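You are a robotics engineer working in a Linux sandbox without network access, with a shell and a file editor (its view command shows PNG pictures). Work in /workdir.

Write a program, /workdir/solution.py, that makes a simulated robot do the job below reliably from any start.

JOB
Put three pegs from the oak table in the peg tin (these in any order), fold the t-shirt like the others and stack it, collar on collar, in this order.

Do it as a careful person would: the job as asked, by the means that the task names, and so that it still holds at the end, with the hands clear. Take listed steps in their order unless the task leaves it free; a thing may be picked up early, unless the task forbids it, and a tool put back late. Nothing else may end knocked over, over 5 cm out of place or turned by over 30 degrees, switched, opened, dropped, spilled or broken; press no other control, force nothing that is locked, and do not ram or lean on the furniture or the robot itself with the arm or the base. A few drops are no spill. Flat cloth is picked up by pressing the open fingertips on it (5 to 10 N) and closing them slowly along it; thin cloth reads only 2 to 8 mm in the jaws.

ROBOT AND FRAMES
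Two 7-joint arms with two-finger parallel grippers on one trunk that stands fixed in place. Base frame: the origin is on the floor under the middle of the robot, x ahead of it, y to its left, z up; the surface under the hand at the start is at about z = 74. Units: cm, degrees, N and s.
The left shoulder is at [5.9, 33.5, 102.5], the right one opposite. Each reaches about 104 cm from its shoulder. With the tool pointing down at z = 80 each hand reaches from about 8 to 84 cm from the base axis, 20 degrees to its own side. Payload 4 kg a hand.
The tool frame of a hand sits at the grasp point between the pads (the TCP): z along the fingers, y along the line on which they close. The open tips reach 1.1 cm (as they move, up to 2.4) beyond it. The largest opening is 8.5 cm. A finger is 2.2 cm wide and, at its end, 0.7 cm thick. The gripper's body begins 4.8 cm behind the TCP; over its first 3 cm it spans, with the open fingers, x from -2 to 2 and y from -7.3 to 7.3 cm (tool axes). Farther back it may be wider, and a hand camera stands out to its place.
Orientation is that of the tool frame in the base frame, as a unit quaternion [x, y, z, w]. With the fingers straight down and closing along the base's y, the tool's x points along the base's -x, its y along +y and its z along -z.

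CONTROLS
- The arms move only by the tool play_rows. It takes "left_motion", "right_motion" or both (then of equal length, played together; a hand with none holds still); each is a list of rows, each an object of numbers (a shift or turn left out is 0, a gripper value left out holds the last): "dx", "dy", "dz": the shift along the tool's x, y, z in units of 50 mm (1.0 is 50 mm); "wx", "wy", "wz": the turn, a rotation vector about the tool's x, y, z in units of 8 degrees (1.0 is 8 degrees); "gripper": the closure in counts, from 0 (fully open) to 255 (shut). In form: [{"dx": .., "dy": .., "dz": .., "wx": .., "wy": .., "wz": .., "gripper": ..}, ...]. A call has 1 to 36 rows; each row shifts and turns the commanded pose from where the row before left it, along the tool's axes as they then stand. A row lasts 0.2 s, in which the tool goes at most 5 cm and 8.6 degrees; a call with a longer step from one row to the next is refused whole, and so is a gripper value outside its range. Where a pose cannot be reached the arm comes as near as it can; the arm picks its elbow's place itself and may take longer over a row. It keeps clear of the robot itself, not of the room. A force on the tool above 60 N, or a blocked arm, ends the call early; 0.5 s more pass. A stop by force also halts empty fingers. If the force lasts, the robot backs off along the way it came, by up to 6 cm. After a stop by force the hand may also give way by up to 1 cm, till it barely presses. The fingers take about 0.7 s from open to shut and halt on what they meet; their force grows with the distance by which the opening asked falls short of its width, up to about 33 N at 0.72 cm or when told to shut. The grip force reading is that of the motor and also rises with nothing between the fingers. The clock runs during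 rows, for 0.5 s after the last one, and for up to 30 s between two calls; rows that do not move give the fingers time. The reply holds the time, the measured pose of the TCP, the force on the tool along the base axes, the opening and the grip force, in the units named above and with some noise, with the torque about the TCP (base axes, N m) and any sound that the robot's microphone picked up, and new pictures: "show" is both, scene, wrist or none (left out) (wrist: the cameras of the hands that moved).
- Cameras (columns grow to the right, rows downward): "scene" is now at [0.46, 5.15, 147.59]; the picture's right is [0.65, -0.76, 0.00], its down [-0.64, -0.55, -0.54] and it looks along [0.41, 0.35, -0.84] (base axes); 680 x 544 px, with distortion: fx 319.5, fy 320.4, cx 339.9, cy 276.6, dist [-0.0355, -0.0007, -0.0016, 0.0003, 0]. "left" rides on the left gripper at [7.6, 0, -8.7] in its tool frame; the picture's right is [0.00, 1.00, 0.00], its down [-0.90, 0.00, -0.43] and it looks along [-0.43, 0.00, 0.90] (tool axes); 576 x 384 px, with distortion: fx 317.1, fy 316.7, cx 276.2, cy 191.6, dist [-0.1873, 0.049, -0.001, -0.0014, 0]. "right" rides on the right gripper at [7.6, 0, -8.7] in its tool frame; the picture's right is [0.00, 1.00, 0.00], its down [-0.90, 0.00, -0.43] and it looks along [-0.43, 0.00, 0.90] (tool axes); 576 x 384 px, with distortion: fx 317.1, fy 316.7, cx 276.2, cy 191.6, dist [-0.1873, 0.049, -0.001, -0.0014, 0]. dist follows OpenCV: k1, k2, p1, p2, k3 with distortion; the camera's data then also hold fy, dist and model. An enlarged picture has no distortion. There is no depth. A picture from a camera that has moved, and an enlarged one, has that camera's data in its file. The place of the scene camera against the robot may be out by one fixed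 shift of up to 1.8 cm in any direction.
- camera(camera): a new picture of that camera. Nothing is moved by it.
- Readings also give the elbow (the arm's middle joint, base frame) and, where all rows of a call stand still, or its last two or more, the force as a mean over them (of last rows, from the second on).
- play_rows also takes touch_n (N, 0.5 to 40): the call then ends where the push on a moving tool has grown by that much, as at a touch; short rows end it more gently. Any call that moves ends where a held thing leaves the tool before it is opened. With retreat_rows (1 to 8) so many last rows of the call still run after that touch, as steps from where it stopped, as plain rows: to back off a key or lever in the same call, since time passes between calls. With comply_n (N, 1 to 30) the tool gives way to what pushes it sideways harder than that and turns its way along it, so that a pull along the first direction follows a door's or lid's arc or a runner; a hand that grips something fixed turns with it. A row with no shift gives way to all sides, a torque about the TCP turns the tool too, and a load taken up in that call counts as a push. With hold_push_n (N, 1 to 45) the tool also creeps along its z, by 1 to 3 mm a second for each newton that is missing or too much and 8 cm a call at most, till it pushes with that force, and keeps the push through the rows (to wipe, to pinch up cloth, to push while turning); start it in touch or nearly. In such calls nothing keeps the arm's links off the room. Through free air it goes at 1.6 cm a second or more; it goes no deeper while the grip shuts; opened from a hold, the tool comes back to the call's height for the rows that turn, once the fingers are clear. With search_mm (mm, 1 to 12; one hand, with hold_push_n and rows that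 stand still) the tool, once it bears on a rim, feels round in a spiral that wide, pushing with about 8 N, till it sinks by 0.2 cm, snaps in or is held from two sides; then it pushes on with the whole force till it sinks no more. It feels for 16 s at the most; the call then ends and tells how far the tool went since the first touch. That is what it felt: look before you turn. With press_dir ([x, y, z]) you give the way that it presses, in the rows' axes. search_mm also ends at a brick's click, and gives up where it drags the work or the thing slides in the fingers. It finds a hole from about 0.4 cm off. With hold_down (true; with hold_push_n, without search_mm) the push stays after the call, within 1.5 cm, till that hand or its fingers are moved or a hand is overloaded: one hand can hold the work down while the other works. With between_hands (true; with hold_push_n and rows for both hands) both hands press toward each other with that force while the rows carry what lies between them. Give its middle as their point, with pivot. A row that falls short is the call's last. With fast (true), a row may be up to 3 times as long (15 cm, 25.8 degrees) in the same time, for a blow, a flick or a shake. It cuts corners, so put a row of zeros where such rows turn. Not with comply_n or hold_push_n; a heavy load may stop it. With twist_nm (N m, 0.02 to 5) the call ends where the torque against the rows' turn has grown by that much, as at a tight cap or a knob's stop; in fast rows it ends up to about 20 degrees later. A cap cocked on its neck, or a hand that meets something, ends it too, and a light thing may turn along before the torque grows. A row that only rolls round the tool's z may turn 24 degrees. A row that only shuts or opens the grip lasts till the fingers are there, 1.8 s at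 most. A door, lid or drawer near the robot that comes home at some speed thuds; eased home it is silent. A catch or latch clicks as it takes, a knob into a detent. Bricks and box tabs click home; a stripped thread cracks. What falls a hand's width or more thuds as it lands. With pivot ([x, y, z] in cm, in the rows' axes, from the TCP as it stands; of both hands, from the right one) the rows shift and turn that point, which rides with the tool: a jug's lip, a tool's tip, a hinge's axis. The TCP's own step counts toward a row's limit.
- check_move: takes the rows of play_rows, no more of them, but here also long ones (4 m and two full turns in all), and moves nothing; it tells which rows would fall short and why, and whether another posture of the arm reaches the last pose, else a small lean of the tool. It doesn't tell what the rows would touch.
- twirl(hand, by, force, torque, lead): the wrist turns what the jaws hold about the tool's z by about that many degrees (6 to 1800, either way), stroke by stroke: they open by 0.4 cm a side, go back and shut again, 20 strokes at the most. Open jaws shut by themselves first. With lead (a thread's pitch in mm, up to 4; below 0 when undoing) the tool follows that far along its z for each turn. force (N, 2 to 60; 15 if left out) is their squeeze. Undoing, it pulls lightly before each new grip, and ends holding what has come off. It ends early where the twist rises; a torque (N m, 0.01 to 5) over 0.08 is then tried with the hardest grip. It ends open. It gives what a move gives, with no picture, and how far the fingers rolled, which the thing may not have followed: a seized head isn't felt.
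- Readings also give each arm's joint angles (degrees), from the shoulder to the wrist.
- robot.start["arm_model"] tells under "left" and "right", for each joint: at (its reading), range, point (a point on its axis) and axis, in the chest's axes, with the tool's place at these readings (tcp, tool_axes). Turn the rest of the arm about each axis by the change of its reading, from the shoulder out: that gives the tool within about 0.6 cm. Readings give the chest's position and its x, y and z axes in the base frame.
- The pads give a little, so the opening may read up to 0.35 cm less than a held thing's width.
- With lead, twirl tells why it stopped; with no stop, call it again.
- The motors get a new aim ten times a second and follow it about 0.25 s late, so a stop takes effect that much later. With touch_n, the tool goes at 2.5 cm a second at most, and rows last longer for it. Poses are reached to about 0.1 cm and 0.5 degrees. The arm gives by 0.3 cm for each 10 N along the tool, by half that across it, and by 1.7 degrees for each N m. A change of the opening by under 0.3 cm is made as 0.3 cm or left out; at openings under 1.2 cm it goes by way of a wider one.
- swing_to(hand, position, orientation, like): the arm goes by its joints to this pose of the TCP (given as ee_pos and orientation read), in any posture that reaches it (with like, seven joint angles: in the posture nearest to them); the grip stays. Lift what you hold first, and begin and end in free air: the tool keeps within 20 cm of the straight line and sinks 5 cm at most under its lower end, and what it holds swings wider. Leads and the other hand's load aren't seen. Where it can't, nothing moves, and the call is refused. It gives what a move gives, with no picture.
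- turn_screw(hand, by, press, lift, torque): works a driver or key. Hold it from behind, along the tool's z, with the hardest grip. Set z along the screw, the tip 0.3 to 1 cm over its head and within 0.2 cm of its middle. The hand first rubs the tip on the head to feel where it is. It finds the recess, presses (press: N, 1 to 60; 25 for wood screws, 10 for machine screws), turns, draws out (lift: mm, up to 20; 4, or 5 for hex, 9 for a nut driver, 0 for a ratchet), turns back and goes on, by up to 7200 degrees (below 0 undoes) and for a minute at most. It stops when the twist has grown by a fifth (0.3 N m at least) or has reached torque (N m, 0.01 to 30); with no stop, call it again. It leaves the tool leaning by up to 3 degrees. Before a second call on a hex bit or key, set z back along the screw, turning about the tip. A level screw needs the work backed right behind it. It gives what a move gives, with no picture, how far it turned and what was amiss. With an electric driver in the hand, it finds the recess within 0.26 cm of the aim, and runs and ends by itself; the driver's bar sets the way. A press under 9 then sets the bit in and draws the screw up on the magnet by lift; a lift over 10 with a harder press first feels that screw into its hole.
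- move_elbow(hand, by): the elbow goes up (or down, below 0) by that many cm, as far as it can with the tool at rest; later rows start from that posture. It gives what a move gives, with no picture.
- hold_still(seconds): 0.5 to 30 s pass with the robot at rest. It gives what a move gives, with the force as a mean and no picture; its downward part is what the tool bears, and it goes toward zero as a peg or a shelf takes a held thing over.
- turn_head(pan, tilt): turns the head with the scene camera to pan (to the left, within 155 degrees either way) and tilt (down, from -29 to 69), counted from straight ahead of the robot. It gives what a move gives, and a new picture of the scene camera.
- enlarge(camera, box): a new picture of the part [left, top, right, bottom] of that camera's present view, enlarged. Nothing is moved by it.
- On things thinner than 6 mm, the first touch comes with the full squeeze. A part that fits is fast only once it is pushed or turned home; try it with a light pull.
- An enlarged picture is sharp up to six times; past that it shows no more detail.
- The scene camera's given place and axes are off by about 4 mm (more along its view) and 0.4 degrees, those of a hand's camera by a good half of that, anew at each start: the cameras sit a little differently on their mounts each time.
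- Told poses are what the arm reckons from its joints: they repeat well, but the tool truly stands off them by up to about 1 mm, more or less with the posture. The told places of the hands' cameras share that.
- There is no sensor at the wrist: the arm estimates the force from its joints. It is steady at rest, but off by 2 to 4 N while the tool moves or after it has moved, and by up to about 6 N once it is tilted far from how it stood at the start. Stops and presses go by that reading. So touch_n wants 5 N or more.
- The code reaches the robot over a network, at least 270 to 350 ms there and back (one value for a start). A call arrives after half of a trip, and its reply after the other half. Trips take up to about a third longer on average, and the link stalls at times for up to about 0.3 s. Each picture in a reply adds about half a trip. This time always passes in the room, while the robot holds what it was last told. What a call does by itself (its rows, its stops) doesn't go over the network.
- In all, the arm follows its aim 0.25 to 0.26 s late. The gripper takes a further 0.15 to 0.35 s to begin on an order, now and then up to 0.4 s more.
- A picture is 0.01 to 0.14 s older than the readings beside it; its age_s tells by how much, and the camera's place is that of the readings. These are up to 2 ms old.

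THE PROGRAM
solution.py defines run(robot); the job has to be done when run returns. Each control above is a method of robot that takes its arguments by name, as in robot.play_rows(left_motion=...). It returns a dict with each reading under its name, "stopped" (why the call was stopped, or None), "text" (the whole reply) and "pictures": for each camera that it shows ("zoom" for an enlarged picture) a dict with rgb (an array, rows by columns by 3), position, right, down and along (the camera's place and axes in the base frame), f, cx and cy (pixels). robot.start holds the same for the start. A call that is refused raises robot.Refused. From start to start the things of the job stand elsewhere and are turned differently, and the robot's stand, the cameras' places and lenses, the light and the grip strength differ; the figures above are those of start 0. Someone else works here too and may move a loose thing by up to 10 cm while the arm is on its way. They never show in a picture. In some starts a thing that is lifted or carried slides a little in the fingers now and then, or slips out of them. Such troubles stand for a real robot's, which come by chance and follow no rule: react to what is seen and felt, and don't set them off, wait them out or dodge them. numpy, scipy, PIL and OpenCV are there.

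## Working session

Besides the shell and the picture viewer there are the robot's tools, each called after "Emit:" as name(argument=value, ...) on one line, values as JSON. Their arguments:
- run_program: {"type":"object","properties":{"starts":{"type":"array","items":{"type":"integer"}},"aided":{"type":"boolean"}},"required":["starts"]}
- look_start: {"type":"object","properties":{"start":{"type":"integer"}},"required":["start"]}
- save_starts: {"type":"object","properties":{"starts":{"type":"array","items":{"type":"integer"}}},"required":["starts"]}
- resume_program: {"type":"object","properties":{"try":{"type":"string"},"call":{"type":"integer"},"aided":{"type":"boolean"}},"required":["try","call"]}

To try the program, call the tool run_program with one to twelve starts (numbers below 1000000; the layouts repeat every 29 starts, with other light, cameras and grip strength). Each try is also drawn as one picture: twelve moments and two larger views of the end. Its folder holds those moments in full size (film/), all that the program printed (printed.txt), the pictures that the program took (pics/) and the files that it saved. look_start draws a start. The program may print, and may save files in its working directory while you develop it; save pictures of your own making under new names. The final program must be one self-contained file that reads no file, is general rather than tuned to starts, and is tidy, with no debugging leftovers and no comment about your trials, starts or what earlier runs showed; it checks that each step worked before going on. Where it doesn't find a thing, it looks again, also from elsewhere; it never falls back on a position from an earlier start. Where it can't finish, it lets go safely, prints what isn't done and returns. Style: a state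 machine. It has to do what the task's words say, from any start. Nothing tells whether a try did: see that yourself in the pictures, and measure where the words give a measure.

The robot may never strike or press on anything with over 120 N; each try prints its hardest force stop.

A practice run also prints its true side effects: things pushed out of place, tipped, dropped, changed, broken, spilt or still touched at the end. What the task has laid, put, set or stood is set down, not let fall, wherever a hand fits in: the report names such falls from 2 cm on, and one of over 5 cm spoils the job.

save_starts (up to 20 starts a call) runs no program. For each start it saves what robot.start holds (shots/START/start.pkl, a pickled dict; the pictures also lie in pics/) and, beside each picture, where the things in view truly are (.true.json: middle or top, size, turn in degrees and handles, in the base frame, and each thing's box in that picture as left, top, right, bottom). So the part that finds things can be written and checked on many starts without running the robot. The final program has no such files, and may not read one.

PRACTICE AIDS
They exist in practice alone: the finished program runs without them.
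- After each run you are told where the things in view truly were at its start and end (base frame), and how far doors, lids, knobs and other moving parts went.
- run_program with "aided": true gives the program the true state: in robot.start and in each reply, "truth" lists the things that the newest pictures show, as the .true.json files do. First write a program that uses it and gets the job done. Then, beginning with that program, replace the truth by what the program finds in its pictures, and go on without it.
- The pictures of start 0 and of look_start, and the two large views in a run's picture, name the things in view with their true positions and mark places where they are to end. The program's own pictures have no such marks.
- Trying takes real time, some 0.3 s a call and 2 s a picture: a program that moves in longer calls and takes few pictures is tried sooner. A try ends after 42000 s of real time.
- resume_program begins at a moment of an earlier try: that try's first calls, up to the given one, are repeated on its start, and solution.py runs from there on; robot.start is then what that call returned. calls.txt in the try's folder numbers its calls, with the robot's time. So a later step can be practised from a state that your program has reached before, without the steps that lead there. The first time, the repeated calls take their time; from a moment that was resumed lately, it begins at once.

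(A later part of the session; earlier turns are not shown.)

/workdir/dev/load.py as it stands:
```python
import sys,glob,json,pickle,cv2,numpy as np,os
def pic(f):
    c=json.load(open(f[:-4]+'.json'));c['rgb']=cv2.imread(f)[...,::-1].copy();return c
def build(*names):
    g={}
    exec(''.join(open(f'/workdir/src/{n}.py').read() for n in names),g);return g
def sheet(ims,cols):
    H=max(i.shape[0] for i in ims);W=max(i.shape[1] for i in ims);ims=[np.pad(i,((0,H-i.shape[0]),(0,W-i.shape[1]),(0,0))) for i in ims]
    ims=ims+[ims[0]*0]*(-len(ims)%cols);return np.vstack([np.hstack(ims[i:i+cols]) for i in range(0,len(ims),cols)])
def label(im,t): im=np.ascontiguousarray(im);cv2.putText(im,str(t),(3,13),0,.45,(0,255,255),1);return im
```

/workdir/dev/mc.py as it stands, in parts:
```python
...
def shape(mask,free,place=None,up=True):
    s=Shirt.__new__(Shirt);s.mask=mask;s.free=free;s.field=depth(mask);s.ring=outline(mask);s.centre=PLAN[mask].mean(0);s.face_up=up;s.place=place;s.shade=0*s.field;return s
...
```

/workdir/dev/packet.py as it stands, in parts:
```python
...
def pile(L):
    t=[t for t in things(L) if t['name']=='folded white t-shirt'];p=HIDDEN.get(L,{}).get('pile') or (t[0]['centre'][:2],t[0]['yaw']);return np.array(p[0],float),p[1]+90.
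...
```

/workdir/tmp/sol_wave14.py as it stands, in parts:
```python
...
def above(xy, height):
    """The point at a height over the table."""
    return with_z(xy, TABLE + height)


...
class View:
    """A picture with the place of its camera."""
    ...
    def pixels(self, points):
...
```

View /workdir/tmp/ends.png

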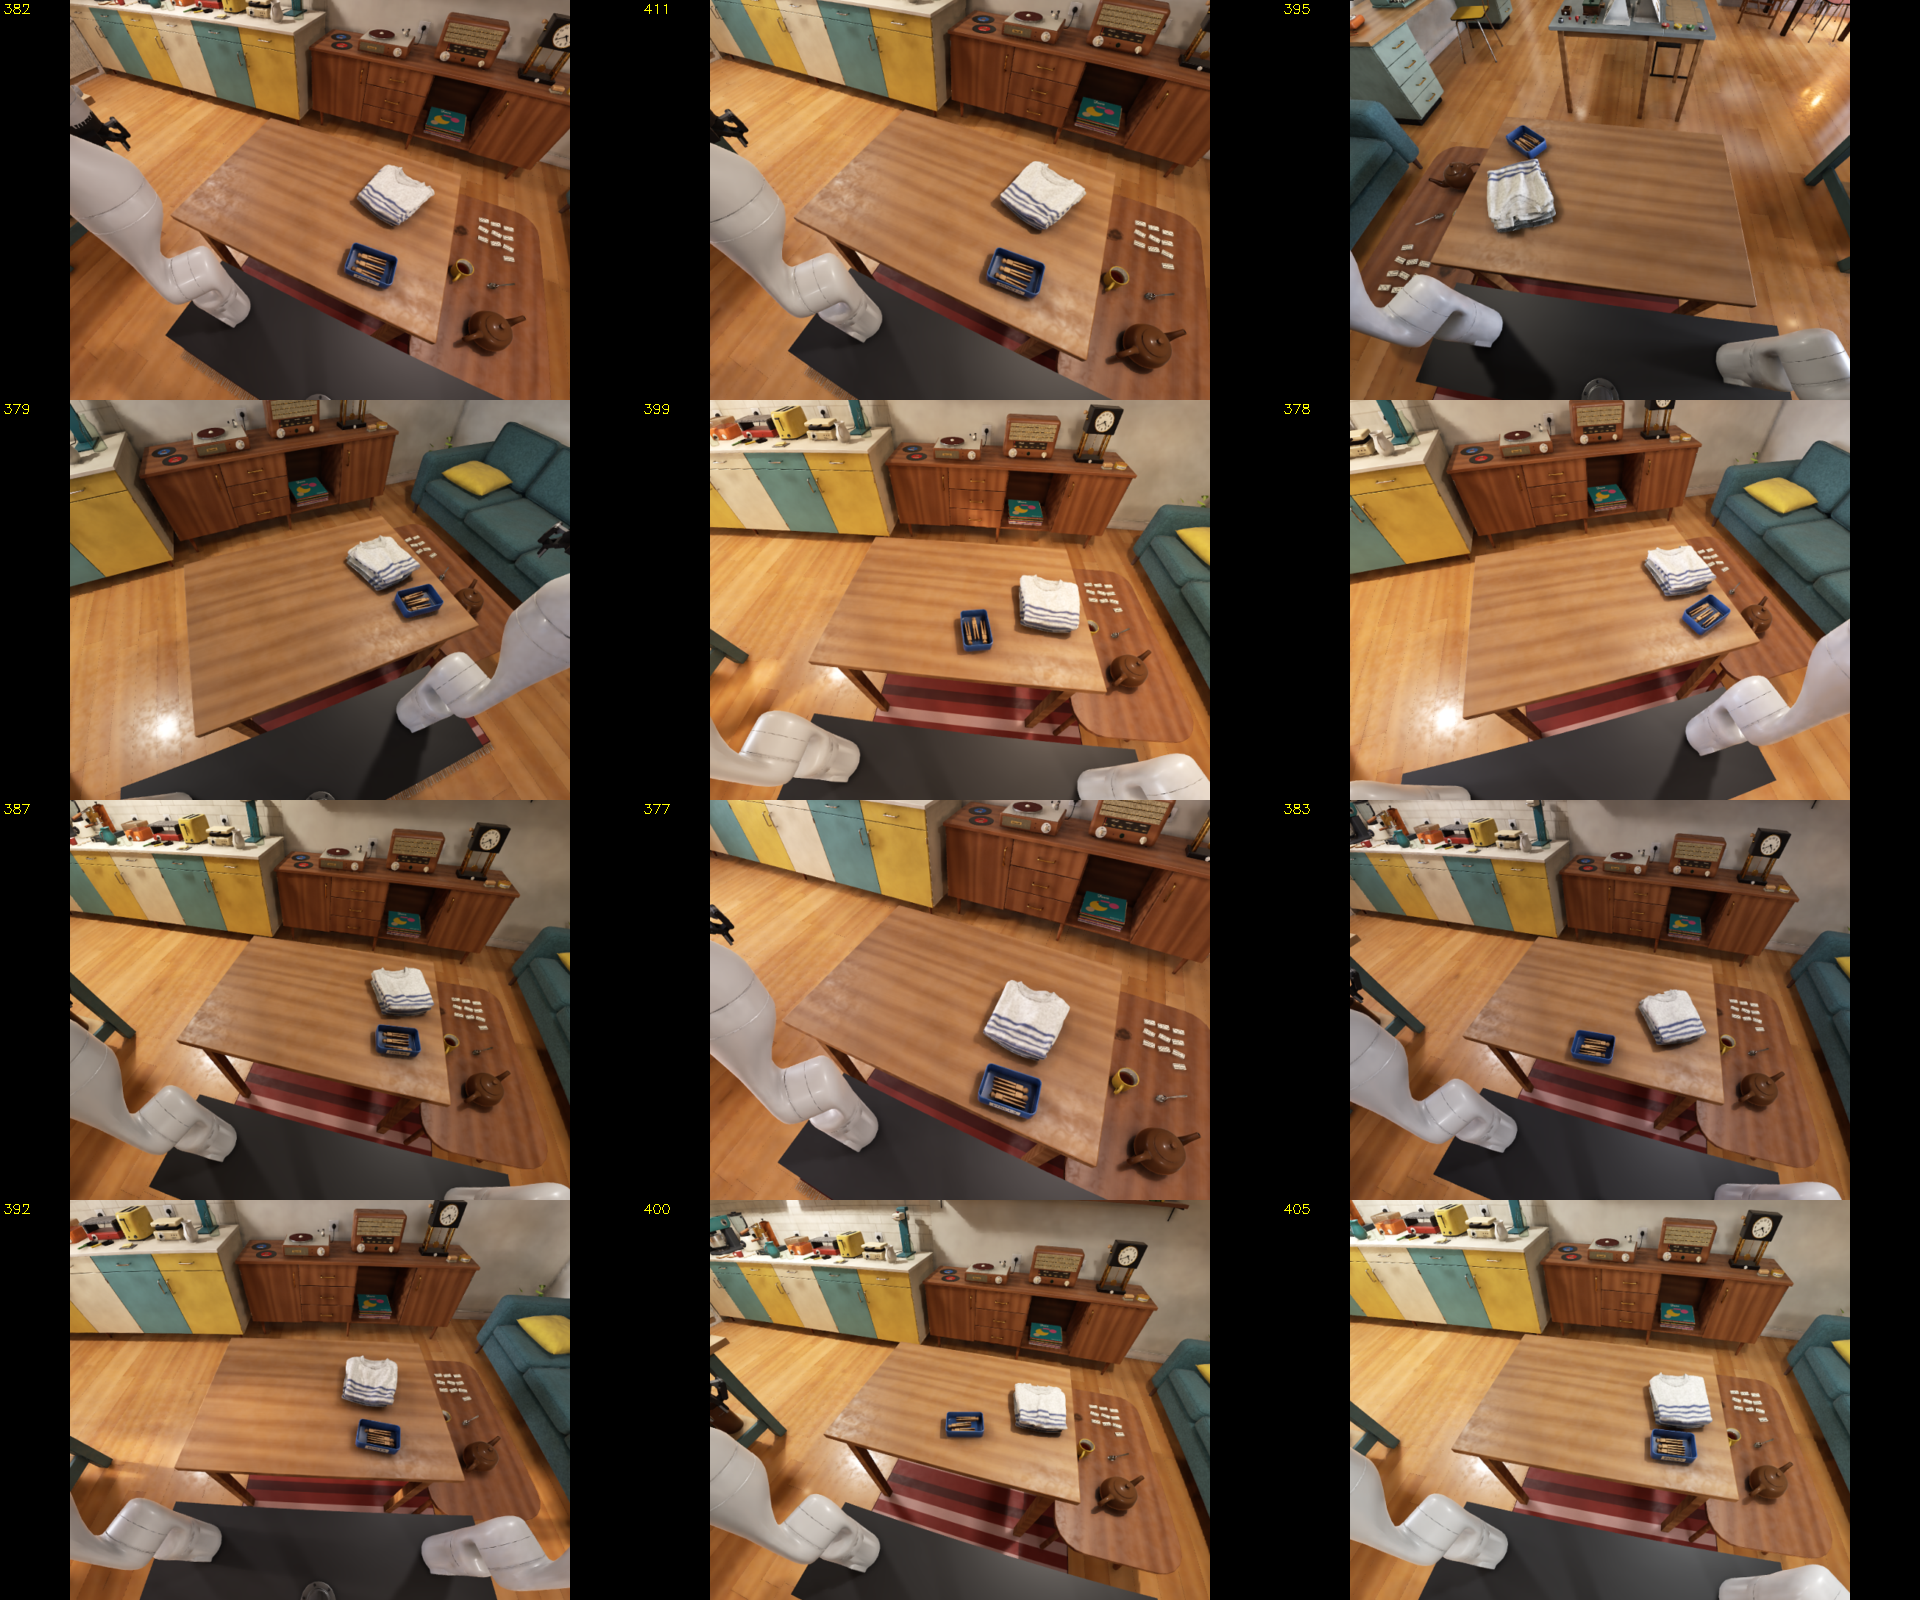

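View /workdir/runs/031_start400/film.png

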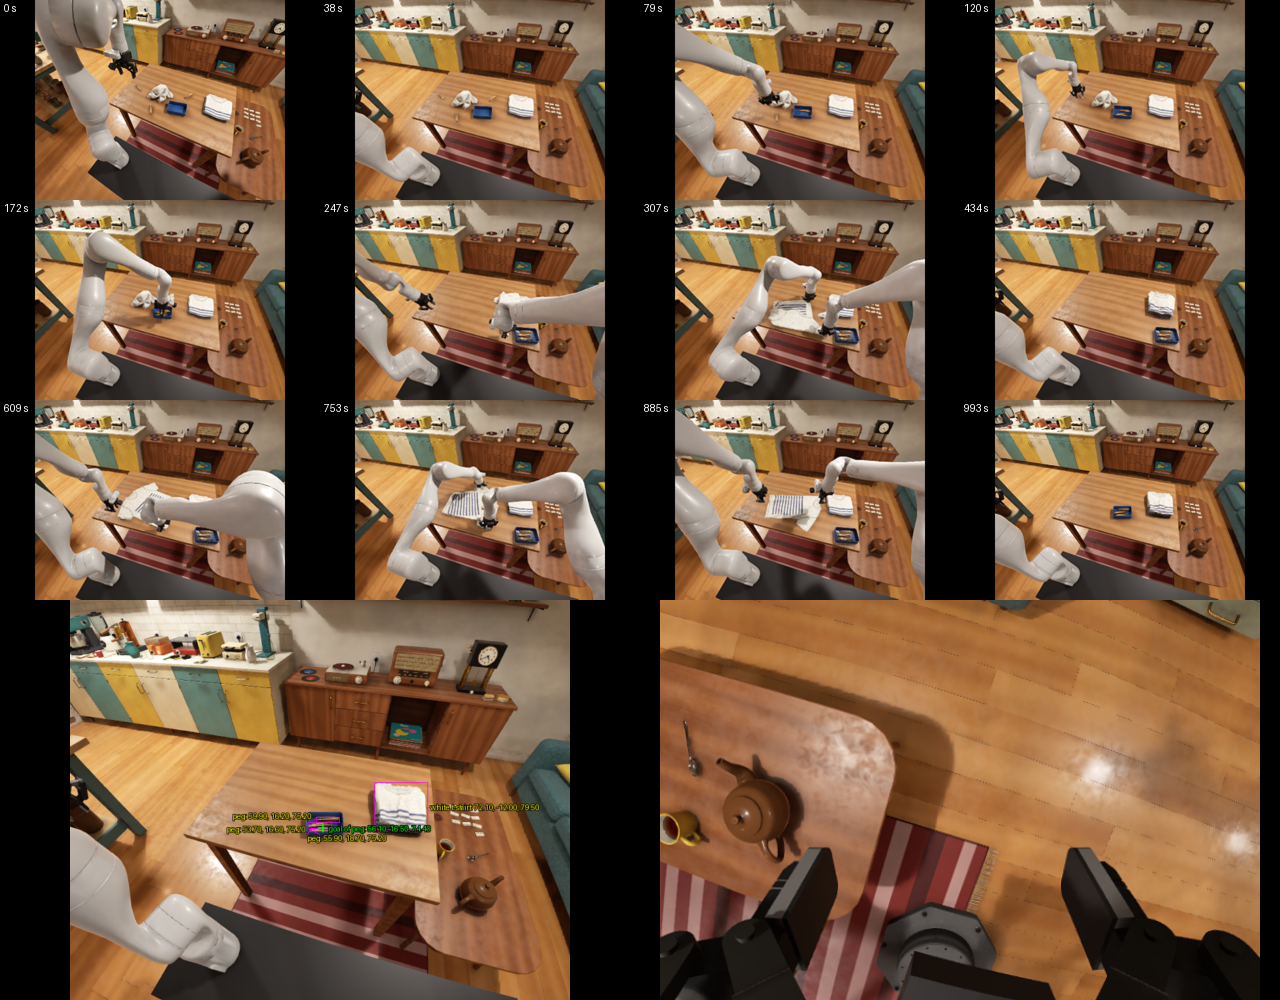

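```bash
cd /workdir && python3 - <<'EOF'
import sys;sys.path.insert(0,'dev')
from load import *
globals().update(build('arms','view','scene'))
import packet
ims=[]
def crop(f,r):
    c,a=packet.pile(r%29);v=View(pic(f))
    P=np.array([[c[0]+x,c[1]+y] for x in(-16,16) for y in(-16,16)]);px=np.vstack([v.pixels(above(P,z)) for z in (0,8)]);lo=np.maximum(px.min(0),0).astype(int);hi=px.max(0).astype(int)
    im=cv2.imread(f)[lo[1]:hi[1],lo[0]:hi[0]];s=620/max(im.shape[:2]);return label(cv2.resize(im,None,fx=s,fy=s,interpolation=cv2.INTER_CUBIC),f[9:])
for r,n in((400,'399_zoom'),(400,'382_right'),(395,'173_left'),(383,'209_zoom'),(399,'218_zoom')):
    ims.append(crop(f'runs/031_start{r}/pics/{n}.png',r))
im=cv2.imread('runs/031_start395/film/11_409s.png')[140:250,185:295];ims.append(label(cv2.resize(im,None,fx=5.5,fy=5.5,interpolation=cv2.INTER_CUBIC),'395 film'))
cv2.imwrite('tmp/a.png',sheet(ims,3))
EOF
cat src/job.py
```

```text
# ---------------------------------------------------------------- the job

TWO_LAYERS, FOUR_LAYERS = 0.2, 0.52  # the least that the jaws read with so many layers of the cloth in them
PUSH, ARM_STIFFNESS = 7.0, 33.0
MOST_STEPS, MOST_PEG_TRIES, MOST_PINCHES = 130, 16, 48
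SLOTS = (-2.1, 2.1, 0.0)  # where the pegs lie in the tin, from its middle line
# A corner of the pattern: where it is pinched, a place out beyond it, and how far from there it is still that corner.
Corner = namedtuple("Corner", "pinch beyond leeway")
HEM = {side: Corner(np.array([1.7, 15.6 * side]), np.array([-3, 20.3 * side]), 7) for side in (1, -1)}
SLEEVE = {side: Corner(np.array([36.5, 24 * side]), np.array([39.5, 30.5 * side]), 18) for side in (1, -1)}
# The pairs of corners to hang the shirt by, each with a cost: the hem tends to roll up, the shoulders to flop over.
EDGES = ((SLEEVE[1], HEM[1], 0), (SLEEVE[-1], HEM[-1], 0), (HEM[1], HEM[-1], 2), (SLEEVE[1], SLEEVE[-1], 4))


def raised(postures, height):
    """The postures drawn back till the lowest corners of the fingertips are at a height."""
    return {hand: p._replace(tip=p.tip + p.pointing * (height + 1.1 * length(p.pointing[:2])) / p.pointing[2])
            for hand, p in postures.items()}


def shortfall(opening):
    """How much less far the fingers reach at an opening than when they are nearly shut."""
    return np.interp(opening, [4, 5, 6, 7, 8.5], [0, 0.15, 0.35, 0.62, 1.15])


class Job(Arms):
    """A state machine: each state is a method that does one step, or checks the last, and returns the next state."""

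    def __init__(self, robot):
        super().__init__(robot)
        self.head = self.scene = self.table = self.tin = self.tin_home = self.pile = self.room = None
        self.correction = np.zeros(3)
        self.pegs_in = self.peg_tries = self.peg_searches = self.tin_picks = 0
        self.not_pegs, self.found_pegs = [], []
        self.holding, self.last_lay, self.second_side, self.target = (), None, None, None
        self.pinches = self.misses = self.pairs = self.hangs = self.tin_misses = self.slides = 0
        self.stacked = False

    def run(self):
        self.work_from(self.survey)
        self.work_from(self.return_tin)
        with suppress(Trouble):
            self.park()
        if self.pegs_in < 3:
            print(f"Not done: only {self.pegs_in} of the three pegs are in the tin.")
        if not self.stacked:
            print("Not done: the t-shirt is not folded neatly on the pile.")
        if self.tin_home:
            print("Not done: the tin is not back in its place.")

    def work_from(self, state):
        troubles = 0
        for _ in range(MOST_STEPS):
            try:
                state, troubles = state(), 0
            except (Trouble, ValueError, IndexError) as trouble:  # the last two come of a picture that makes no sense
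                print(f"{state.__name__}: {trouble}")
                state, troubles = self.recover(state, trouble), troubles + 1
            if state is None or troubles > 6:
                return

    # ---- looking

    def zoom(self, points, margin):
        pixels = View(self.head, self.correction).pixels(points)
        size = self.head["rgb"].shape[1::-1]
        box = np.clip([pixels.min(axis=0) - margin, pixels.max(axis=0) + margin], 0, size)
        reply = self.call("enlarge", camera="scene", box=box.round().astype(int).ravel().tolist())
        return View(reply["pictures"]["zoom"], self.correction)

    def turn_head(self, place):
        tilt = np.degrees(np.arctan2(73, length(place) - 10))
        self.head = self.call("turn_head", pan=float(bearing(place)), tilt=float(tilt))["pictures"]["scene"]

    def look(self):
        """Take the hands out of the way and see how everything lies now."""
        self.park()
        self.scene = Scene(self.zoom(above(rectangle(self.table, 0.0, TABLE_SIZE), 0), 12), self.table)
        self.note_tin(self.scene.tin())
        self.pile = self.scene.pile(self.pile) or self.pile
        if self.tin is None or self.pile is None:
            raise OutOfSight("the tin or the pile is not in sight")
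        self.room = make_room(self.scene.top, self.pile, self.tin)

    def note_tin(self, tin):
        """Keep the tin's new place, with its ends named as before."""
        if tin and self.tin:
            tin = tin._replace(angle=self.tin.angle + wrap(tin.angle - self.tin.angle, 180))
        self.tin = tin or self.tin

    def see_tin(self, view):
        """Note the tin's place in a hand's picture. Tells whether it was found; from the third miss on, that may do."""
        tin = tin_below(view, self.tin)
        self.note_tin(tin)
        self.tin_misses += tin is None
        if tin is None and self.tin_misses < 3:
            raise Trouble("the tin is not under the hand")
        return tin is not None

    def shirt(self, height):
        self.look()
        pile = depth(self.scene.covered(self.pile, PILE_SIZE + 2, PILE_HEIGHT)) > -1
        piece = self.scene.cloth_on(self.pile)
        loose = pieces(self.scene.white & ~(pile if piece is None else pile & piece), 100)
        if not loose:
            raise OutOfSight("no loose shirt is in sight")
        return Shirt(self.scene, loose[0], height, self.room.hands < 1.5)

    def wrist_view(self, hand):
        return View(self.call("camera", camera=hand)["pictures"][hand])

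    def look_down(self, place, height, short):
        """Take a hand's camera over a place, with the fingertips `short` of it. Tells which hand that is."""
        postures = {}
        for hand in HANDS:
            way = outward(hand, place)
            tip = above(place - short * heading(way), height)
            postures[hand] = hold_posture(hand, tip, way, wish=aim(way, 24))
        hand = min(HANDS, key=lambda name: postures[name].cost + length(place - SHOULDER[name][:2]) / 50)
        self.park()
        self.move(self.arcs({hand: postures[hand]}, 8.5) + [{hand: postures[hand]}], 1.5)
        return hand

    def survey(self):
        """Find the table, and turn the head to it."""
        for hand in HANDS:
            self.reset(hand)
        for pan in (0.0, 25.0, -25.0):
            self.turn_head(60 * heading(pan))
            self.turn_head(find_table(View(self.head)))
            self.table = find_table(View(self.head))
            scene = Scene(View(self.head), self.table)
            if scene.tin() and scene.pile():
                break
        self.look()
        return self.calibrate

    def calibrate(self):
        """Find where the head's camera truly is from where it sees the fingertips."""
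        eye, places = self.scene.view.position, PLAN[::8, ::8][depth(self.scene.bare())[::8, ::8] > 6.5]
        tips = eye + (above(places, 0) - eye) * (1 - 15 / (eye[2] - TABLE))
        unclear = [peg.centre for peg in self.visible_pegs()]
        unclear += [self.scene.view.behind(self.tip(hand)) for hand in HANDS]
        goals = {}
        for hand in HANDS:
            ways = bearing(places) - 80 * SIDE[hand]
            costs = effort(hand, tips, aim(ways, 30), ways) + length(places - self.table - [0, 30 * SIDE[hand]]) / 20
            costs += sum(over(length(places - place), 15, 11) for place in unclear)
            best = np.argmin(costs + sum(over(length(tips - goal.tip), 35, 22) for goal in goals.values()))
            goals[hand] = Posture(tips[best], aim(ways[best], 30), ways[best])
        self.move(self.arcs(goals, 0.0) + [goals], 1.5)
        rays = [fingertip_ray(self.zoom(self.tip(hand)[None], 56), self.tip(hand), self.axes(hand)) for hand in HANDS]
        off_rays = [np.eye(3) - np.outer(ray, ray) for ray in rays]
        sideways = np.concatenate(off_rays + [0.05 * np.eye(3)])
        misses = np.concatenate([off @ (self.tip(hand) - eye) for off, hand in zip(off_rays, HANDS)] + [np.zeros(3)])
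        shift = np.linalg.lstsq(sideways, misses, rcond=None)[0]
        if length(shift) > 3.4 or length(sideways @ shift - misses) > 0.55:
            raise Trouble("the fingertips were not seen where they could be")
        self.correction = self.correction + shift
        self.table = find_table(View(self.head, self.correction))
        return self.move_peg

    # ---- pegs

    def worth_trying(self, pegs):
        """The pegs, without the table's shining edge and what a close look has twice shown to be something else."""
        pegs = [peg for peg in pegs if sample(depth(self.scene.top), peg.centre) > 2.4
                and sum(length(peg.centre - place) < 3 for place in self.not_pegs) < 2]
        return pegs if self.peg_tries < MOST_PEG_TRIES else []

    def visible_pegs(self):
        return self.worth_trying(find_pegs(self.scene.view, self.scene.bare(), 0.11))

    def slot(self, index=None):
        """The place in the tin of a peg; of the next one if none is named."""
        offset = SLOTS[self.pegs_in if index is None else index]
        return Place(self.tin.centre + offset * heading(self.tin.angle + 90), self.tin.angle)

    def peg_stop(self, peg):
        """A free place on the table that is easy to reach both from a peg's place and from the tin."""
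        places = PLAN[::20, ::20][depth(self.scene.bare())[::20, ::20] > 7]
        index, angles = grid(np.arange(len(places)), np.arange(0.0, 180, 30))
        stops = Place(places[index], angles)
        costs = carry_cost(peg_carries(peg, stops, 50)) + carry_cost(peg_carries(stops, self.slot(), 28))
        costs += length(stops.centre - peg.centre) / 100
        costs += sum(5 * (length(stops.centre - other.centre) < 12) for other in self.visible_pegs())
        return Place(stops.centre[costs.argmin()], angles[costs.argmin()])

    def pegs_below(self, view, place, clear=0.13):
        """The pegs that a hand's picture shows on the table near a place."""
        below = Scene(view, self.table)
        bare = (self.scene.bare() | below.bare(0.1)) & ~below.covered(self.tin, TIN_SIZE - 1, TIN_HEIGHT)
        return self.worth_trying(find_pegs(view, bare & (length(PLAN - place) < 17), clear))

    def move_peg(self):
        """Take a peg to the tin or, where no one hand reaches both, to a stop at which the other hand takes it over."""
        self.look()
        pegs, self.found_pegs = self.found_pegs + self.visible_pegs(), []
        if self.pegs_in == 3 or not pegs:
            return self.check_tin
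        self.peg_tries += 1
        if sample(from_tin(self.tin), pegs[0].centre) < 5.5 and self.slides < 3:
            self.free_peg(*pegs)
            return self.move_peg
        home = carry_cost(peg_carries(pegs[0], self.slot(), 28)) < OUT_OF_REACH
        goal, steepest = (self.slot(), 28) if home else (self.peg_stop(pegs[0]), 50)
        hand, pick, put = best_carry(peg_carries(pegs[0], goal, steepest))
        self.move(self.arcs({hand: pick._replace(tip=pick.tip + 15 * UP)}, 5.0), 1.5)
        seen = self.pegs_below(self.wrist_view(hand), pegs[0].centre, 0.09)
        near = [peg for peg in seen if length(peg.centre - pegs[0].centre) < 3]
        if not near:
            self.not_pegs.append(pegs[0].centre)
            raise Trouble("the hand's camera shows no peg there")
        _, pick, put = best_carry({hand: peg_carries(near[0], goal, steepest)[hand]})
        there = self.way(hand, pick, put)
        self.take_peg(hand, pick)
        try:
            self.move(there)
            self.put_peg(hand, self.over_tin(hand, put) if home else put)
        except Trouble:
            if self.opening(hand) > 0.4:
                self.move(self.way(hand, self.posture(hand), pick))
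                self.put_peg(hand, pick)
            raise
        self.pegs_in += int(home)
        return self.move_peg

    def way(self, hand, start, end, higher=0.0):
        cloth = self.scene.cloth()
        heap = cloth & ~self.scene.covered(self.pile, PILE_SIZE + 4, PILE_HEIGHT)
        near_things = depth(cloth | self.scene.tin_mask) > -8
        heights = np.maximum(np.interp(depth(heap), [-7, -3, 3], [5.5, 9, 16]), 8.5 * near_things) + higher
        return peg_way(hand, start, end, np.minimum(depth(self.scene.top) + 1, -depth(cloth)), heights)

    def take_peg(self, hand, pick, leeway=0.6):
        """Go down round a peg and grip it. The fingers may meet something `leeway` short of their place."""
        down = pick._replace(tip=pick.tip + 1.1 * length(pick.pointing[:2]) * UP)
        self.move([{hand: down._replace(tip=down.tip + rise * UP)} for rise in (7, 1.9 + leeway)])
        if self.move([{hand: down}], 0.2, touch_n=12) and self.tip(hand)[2] > down.tip[2] + leeway:
            raise Trouble("a finger came down on something")
        self.grip([hand], 0)
        if not 0.4 < self.opening(hand) < 2.3:
            self.let_go([hand])
            raise Trouble("the jaws missed the peg")

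    def over_tin(self, hand, put):
        """The posture over the peg's place in the tin, as the hand's camera shows it."""
        for _ in range(3):
            before = self.slot()
            self.see_tin(self.wrist_view(hand))
            turn = self.tin.angle - before.angle
            pointing = Rotation.from_euler("z", turn, degrees=True).apply(put.pointing)
            put = Posture(above(self.slot().centre, 0), pointing, put.yaw + turn)
            if length(self.slot().centre - before.centre) < 2.5:
                return put
            self.move([{hand: put._replace(tip=above(put.tip, 9))}])
        raise Trouble("the tin does not stay under the hand")

    def put_peg(self, hand, put, highest=4.2):
        """Lower the peg till it touches, and let it go unless the fingertips are then above `highest`."""
        self.move([{hand: put._replace(tip=above(put.tip, height))} for height in (7.5, 6)])
        self.move([{hand: put._replace(tip=above(put.tip, -0.2))}], 0.15, touch_n=7)
        if self.opening(hand) < 0.4 or self.tip(hand)[2] > TABLE + highest:
            raise Trouble("the peg did not come down in its place")
        self.grip([hand], 2.6)
        self.move([{hand: put._replace(tip=above(put.tip, 8))}])

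    def check_tin(self):
        """Count the pegs in the tin. One that has slipped into it, or onto its rim, goes back on the table first."""
        self.look()
        view = self.wrist_view(self.look_down(self.tin.centre, 24, 2.5))
        astride = self.see_tin(view) and peg_on_rim(view, self.tin)
        inside, outside = pegs_in_tin(view, self.tin), self.visible_pegs()
        count = min(len(inside), max(3 - len(outside), self.pegs_in))
        self.pegs_in = min(self.pegs_in, count)
        if self.pegs_in < 3 and astride and self.tin_picks < 5:
            self.take_from_tin(astride, TIN_HEIGHT)
            return self.check_tin
        if self.pegs_in < count and self.tin_picks < 3:
            self.take_from_tin(self.stray(inside), TIN_FLOOR)
            return self.check_tin
        self.pegs_in = count
        if count == 3:
            return self.make_way
        self.found_pegs = (outside or self.pegs_below(view, self.tin.centre))[:1]
< truncated lines 288-389 >
...) for hand, p in raised(weak, rise).items()}
                       for rise in (0.3, 0.5, 0.7, 0.9, thickness)])
        self.let_go(tuple(grip.postures))
        self.misses += 1
        raise Trouble("a pinch took too little cloth")

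    def press(self, postures, opening):
        """Press the open fingertips on the cloth."""
        free = {hand: self.now[hand + "_contact_force"][2] for hand in postures}
        self.move([raised(postures, -shortfall(opening))], 0.15)
        for _ in range(3):
            lacks = {hand: PUSH - (self.now[hand + "_contact_force"][2] - free[hand]) for hand in postures}
            if all(-8 < lack < 3.5 for lack in lacks.values()):
                break
            rows = {hand + "_motion": [{"dz": lack / ARM_STIFFNESS / 5}] for hand, lack in lacks.items()}
            self.call("play_rows", **rows)

    def shut(self, hands, opening, patient):
        """Close the fingertips slowly along the cloth, and rise as they grow longer.

        Rows that do not stir the hand wait for the fingers.
        """
        step, stir, waits = (1.0, 0.0, 0) if patient else (0.67, 0.02, 3)
        widths = np.maximum(opening - step * np.arange(1, opening / step + 1 + waits), 0)
        before, after = (shortfall(np.minimum(widths + lag * step, opening)) for lag in (2.5, 1.5))
        rows = [{"gripper": closure(width), "dz": -rise / 5, "dx": stir * (-1) ** index}
                for index, (width, rise) in enumerate(zip(widths, before - after))]
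        self.call("play_rows", **{hand + "_motion": rows for hand in hands})

    def let_go(self, hands, stations=()):
        """Follow the stations, open the fingers at the last and back them out."""
        last = stations[-1] if stations else {hand: self.posture(hand) for hand in hands}
        out = [{hand: p._replace(tip=p.tip - back * p.pointing + rise * UP, opening=RELEASE_OPENING)
                for hand, p in last.items()}
               for back, rise in ((0, 0.1), (0, 0.2), (0, 0.3), (0, 0.4), (3.5, 0.4), (4, 4.5))]
        self.move([*stations, *out])
        self.holding = ()

    def hang_and_lay(self, plan, taut=0.0):
        """Lift the pinched cloth till it hangs, part the hands till it is taut or `taut` long, and lay it down."""
        grip, up, down = plan.grip, plan.stops[:-3], plan.stops[-3:]
        self.move([station(grip, *stop) for stop in up], 1.5)
        if taut > grip.span + 1:
            felt = self.move([station(grip._replace(span=taut), *up[-1])], 0.3, touch_n=5)
            grip = grip._replace(span=length(self.tip("left") - self.tip("right")) - 1.0 * felt)
        self.lay(plan._replace(grip=grip, stops=down))

    def lay(self, plan):
        """Take the pinched cloth along a planned way, and let go at its end."""
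        grip, stops = plan.grip, plan.stops
        stations = [station(grip, *stop) for stop in stops[:-2]]
        stations += [station(grip, *stop, trailing(plan.back)) for stop in stops[-2:]]
        for hand, posture in stations[-1].items():
            lowest = abs(tool_axes(posture).as_matrix()[2, :2]) @ [1.1, RELEASE_OPENING / 2 + 0.7]
            stations[-1][hand] = posture._replace(tip=posture.tip + max(lowest - 0.6, 0) * UP)
        try:
            self.let_go(self.holding, stations)
        except Trouble:
            if max(length(self.tip(hand) - posture.tip) for hand, posture in stations[-1].items()) > 8:
                raise
            self.let_go(self.holding, stations[-1:])
        self.last_lay = plan

    def hold_at(self, shirt, end, margin=1.9):
        """Where to pinch the cloth by a place on its edge: farther in after each miss."""
        return shirt.inside(end, margin + 0.7 * self.misses)

    # ---- spreading the shirt

    def unfold(self):
        """Choose the next move toward a shirt that lies flat with its front up and one side folded under."""
        if self.pinches >= MOST_PINCHES:
            return None
        shirt = self.shirt(0.4)
        if self.pegs_in < 3 and self.visible_pegs():
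            return self.move_peg
        if shirt.place and self.hangs < 6:
            if shirt.face_up and self.fold_first_side(shirt):
                return self.fold_second_side
            if self.lay_by_edge(shirt):
                return self.unfold
        self.hangs = 0
        if self.last_lay is None or self.pairs >= 4 or self.misses > 1 or not self.lay_by_pair(shirt):
            self.lay_by_end(shirt)
        return self.unfold

    def lay_by_end(self, shirt):
        """Hang the shirt from one end: what hangs lowest is then a corner."""
        reachable = (grips(self.hold_at(shirt, end), shirt.centre, 45, ONE_HAND) for end in shirt.ends())
        plan = cheapest_plan(plan_cone(grip, self.room) for grip in next(filter(None, reachable), []))
        if plan is None:
            raise Trouble("the shirt is out of reach")
        self.pinch(plan.grip, 1.6)
        self.hang_and_lay(plan)
        self.pairs = 0

    def lay_by_pair(self, shirt):
        """Hang the shirt between an end that was held and the one that hung lowest. Tells whether it could."""
        back, aside = heading(self.last_lay.back), heading(self.last_lay.stops[-1][1])
        one_hand = len(self.last_lay.grip.postures) == 1
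        for way in (0,) if one_hand else (1, -1) if self.pairs == 1 else (-1, 1):
            held = shirt.extreme(way * aside - 0.6 * back)
            lowest = shirt.ring[length(shirt.ring - held).argmax()] if one_hand else shirt.extreme(back)
            if length(held - lowest) <= 24:
                continue
            options = grips(self.hold_at(shirt, held), self.hold_at(shirt, lowest), 45)
            plan = cheapest_plan(plan_pair(grip._replace(span=grip.span + 4), self.room) for grip in options)
            if plan:
                self.pinch(plan.grip, 1.8)
                self.hang_and_lay(plan._replace(grip=plan.grip._replace(span=plan.grip.span - 5)), plan.grip.span + 6)
                self.pairs += 1
                return True
        return False

    def lay_by_edge(self, shirt):
        """Hang the shirt by two neighbouring corners and lay it out front up. Tells whether it could."""
        options = []
        for *corners, cost in EDGES:
            ends = np.array([corner.pinch for corner in corners])
            beyond = shirt.at([corner.beyond for corner in corners])
            first, second = places = np.array([self.hold_at(shirt, end, 1.6) for end in beyond])
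            cost += 2 * over(length(places - shirt.at(ends)) / [corner.leeway for corner in corners], 0.4, 1).sum()
            if self.last_lay and length(places.mean(axis=0) - self.last_lay.stops[-1][0]) < 8:
                cost += 2
            trail = np.sign(dot(across(first - second), shirt.centre - first)) * (1 if shirt.face_up else -1)
            options += [(cost, grip, ends, trail) for grip in grips(first, second, 45) if cost < 12 and grip.span > 24]
        best, taut = None, 0
        for cost, grip, ends, trail in sorted(options, key=lambda option: option[0] + total(option[1].postures)):
            if best is None or cost + total(grip.postures) + 1.5 < best.cost:
                plan = plan_edge(grip, self.room, self.pile, ends, trail)
                if best is None or plan.cost + cost < best.cost:
                    best, taut = plan._replace(cost=plan.cost + cost), length(ends[0] - ends[1]) + 1.5
        if best:
            self.pinch(best.grip, 1.4)
            self.hang_and_lay(best, taut)
            self.hangs += 1
        return best is not None

    # ---- folding

    def fold_grips(self, shoulder, hem):
        """The grips on a fold line, a little in from its ends."""
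        inward = unit(shoulder - hem) * (1 + 0.3 * self.misses)
        return grips(shoulder - 2.3 * inward, hem + 1.9 * inward, 25)

    def fold_first_side(self, shirt):
        """Fold one side under, and lay the shirt where the rest can be done. Tells whether it could."""
        lines = {side: shirt.fold_line(side) for side in (1, -1)}
        plans = [(plan_first_side(grip, self.room, self.pile, side), side)
                 for side, line in lines.items() if line for grip in self.fold_grips(*line)]
        plan, side = min(plans, key=lambda option: option[0].cost, default=(None, 0))
        if plan is None or plan.cost > min(7 + 2.5 * self.hangs, 14.5):
            return False
        self.pinch(plan.grip, 1.2)
        self.hang_and_lay(plan, length(np.subtract(*fold_pinches(side))) + 2.5)
        self.hangs, self.second_side = self.hangs + 1, -side
        return True

    def folded_edges(self, shirt):
        """Where the cloth's two long edges lie, station by station from the hem to the shoulder."""
        middle, angle, _ = self.last_lay.stops[-1]
        line = placed(np.linspace([-18, 0], [17, 0], 15), middle + 9 * heading(self.last_lay.back), angle)
        if sample(shirt.field, line).min() < 1:
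            raise Trouble("the shirt does not lie where it was laid")
        return np.array([shirt.crossing(point, heading(self.last_lay.back)) for point in line]).transpose(1, 0, 2)

    def fold_second_side(self):
        shirt, inward = self.shirt(1.0), heading(self.last_lay.back)
        crease, far_side = self.folded_edges(shirt)
        hem, shoulder, crooked = straight(crease)
        flat = shirt.place and shirt.face_up and shirt.fold_line(self.second_side)
        if crooked > 1.8 or np.ptp(length(far_side - crease)[:7]) > 3.3 or not flat:
            raise Trouble("the first side fold is not straight, or the rest is not flat")
        along = unit(shoulder - hem)
        inward = across(along) * np.sign(dot(across(along), inward))
        neck = placed(NECK, *shirt.collar(self.second_side))[0]
        uneven = dot(neck - shoulder, inward) + CREEP - FOLD_WIDTH / 2
        if abs(uneven) > 1.9:
            raise Trouble(f"the collar would lie {abs(uneven):.1f} cm from the middle")
        width = FOLD_WIDTH - CREEP - SECOND_CREASE + 0.5 * uneven
        hem, shoulder = shirt.crossing((shoulder + hem) / 2 + width * inward, along)
        options = self.fold_grips(shoulder, hem)
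        plan = cheapest_plan(tuck(grip._replace(span=grip.span + 1), bearing(-inward)) for grip in options)
        if plan is None:
            raise Trouble("the second side is out of reach")
        self.pinch(plan.grip, 1.2)
        self.lay(plan)
        return self.fold_onto_pile

    def fold_onto_pile(self):
        shirt = self.shirt(1.2)
        edges = self.folded_edges(shirt)
        hem, shoulder, crooked = straight(edges.mean(axis=0))
        widths, along = length(edges[0] - edges[1]), unit(shoulder - hem)
        if crooked > 1.5 or abs(np.median(widths) - FOLD_WIDTH) > 1.5 or widths.max() > FOLD_WIDTH + 2.7:
            raise Trouble(f"the strip is {widths.min():.1f} to {widths.max():.1f} cm wide")
        hem = shirt.crossing((hem + shoulder) / 2, along)[0]
        collar = shirt.fit_top(np.arange(-7.7, 7.8, 0.7), Place(hem, bearing(along)))
        if collar is None or abs(dot(placed(NECK, *collar)[0] - hem, across(along))) > 1.9:
            raise Trouble("the collar is not in the middle of the strip")
        sides = shirt.crossing(hem + (dot(shirt.extreme(along) - hem, along) / 2 + 0.5) * along, across(along))
        self.target = self.pile_from_above().pile_below(self.pile) or self.pile
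        self.park()
        options = stack_grips(sides.mean(axis=0), bearing(along), self.target)
        plan = cheapest_plan(stack(grip, self.target) for grip in options)
        if total(plan.grip.postures) > 2 * OUT_OF_REACH:
            raise Trouble("the strip is out of reach")
        self.pinch(plan.grip, 2.2, WIDE_OPENING, FOUR_LAYERS, 4)
        self.lay(plan)
        return self.check_stack

    def pile_from_above(self):
        """What a hand's camera shows over the pile, without the rows of the picture that hold the fingers."""
        hand = self.look_down(self.pile.centre, 35, 12.25)
        view = self.wrist_view(hand)
        view.rgb[int(view.pixels(self.tip(hand))[1]) - 10:] = 0
        return Scene(view, self.table)

    def check_stack(self):
        """See that the shirt keeps to the pile's edges and to its size. If it does not, it is folded anew.

        The fewer pinches are left for that, the more of the 2.5 cm that a neat pile allows is used.
        """
        overhangs = self.pile_from_above().overhangs(self.target)
        allowed = np.interp(self.pinches, [10, MOST_PINCHES - 24], [1.8, 2.4])
        self.stacked = overhangs.max() < allowed and overhangs.sum(axis=0).max() < 2.5
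        if self.stacked:
            return None
        print(f"The shirt stands out past the pile by {overhangs.max():.1f} cm.")
        return self.take_off_pile if self.pinches < MOST_PINCHES - 20 else None

    def take_off_pile(self):
        """Take the shirt from the top of the pile, and lay it out on the table again."""
        options = grips(self.pile.centre, self.pile.centre + heading(self.pile.angle), 45, ONE_HAND)
        plan = cheapest_plan(plan_cone(grip, self.room) for grip in options)
        if plan is None:
            raise Trouble("the pile is out of reach")
        on_top = {hand: p._replace(tip=above(p.tip, PILE_HEIGHT + 0.6)) for hand, p in plan.grip.postures.items()}
        self.pinch(plan.grip._replace(postures=on_top), 2.5)
        self.hang_and_lay(plan._replace(stops=[(*plan.stops[0][:2], 30), *plan.stops[1:]]))
        self.target, self.pairs, self.hangs = None, 0, 0
        return self.unfold

    # ---- troubles

    def recover(self, state, trouble):
        """Put down what the hands still hold, and choose the state to go on from."""
        if isinstance(trouble, OutOfSight):
            return self.take_off_pile if self.target else self.survey
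        if state == self.move_peg:
            return self.check_tin
        if not self.holding:
            folding = state in (self.fold_second_side, self.fold_onto_pile)
            return self.unfold if folding and not 0 < self.misses < 3 else state
        self.pairs = self.hangs = 0
        with suppress(Trouble):
            self.lay_by_one_hand()
        if self.holding:
            self.grip(self.holding, RELEASE_OPENING)
            self.holding = ()
        return self.unfold

    def lay_by_one_hand(self):
        """Lay the hanging shirt out with the hand that holds it best, once the other one is out of the way."""
        hand = max(self.holding, key=lambda name: (self.opening(name) > 0.08, name == "left"))
        if self.opening(hand) < 0.08 or self.tip(hand)[2] < TABLE + 8:
            return
        for other in set(self.holding) - {hand}:
            self.grip([other], RELEASE_OPENING)
            self.move(self.arcs({other: self.parking(other)}), 1.5)
        now, self.holding = self.posture(hand), (hand,)
        plan = plan_cone(Grip({hand: now}, now.tip[:2], now.yaw, 0.0), self.room)
        self.hang_and_lay(plan._replace(stops=plan.stops[1:]))


def run(robot):
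    Job(robot).run()
```

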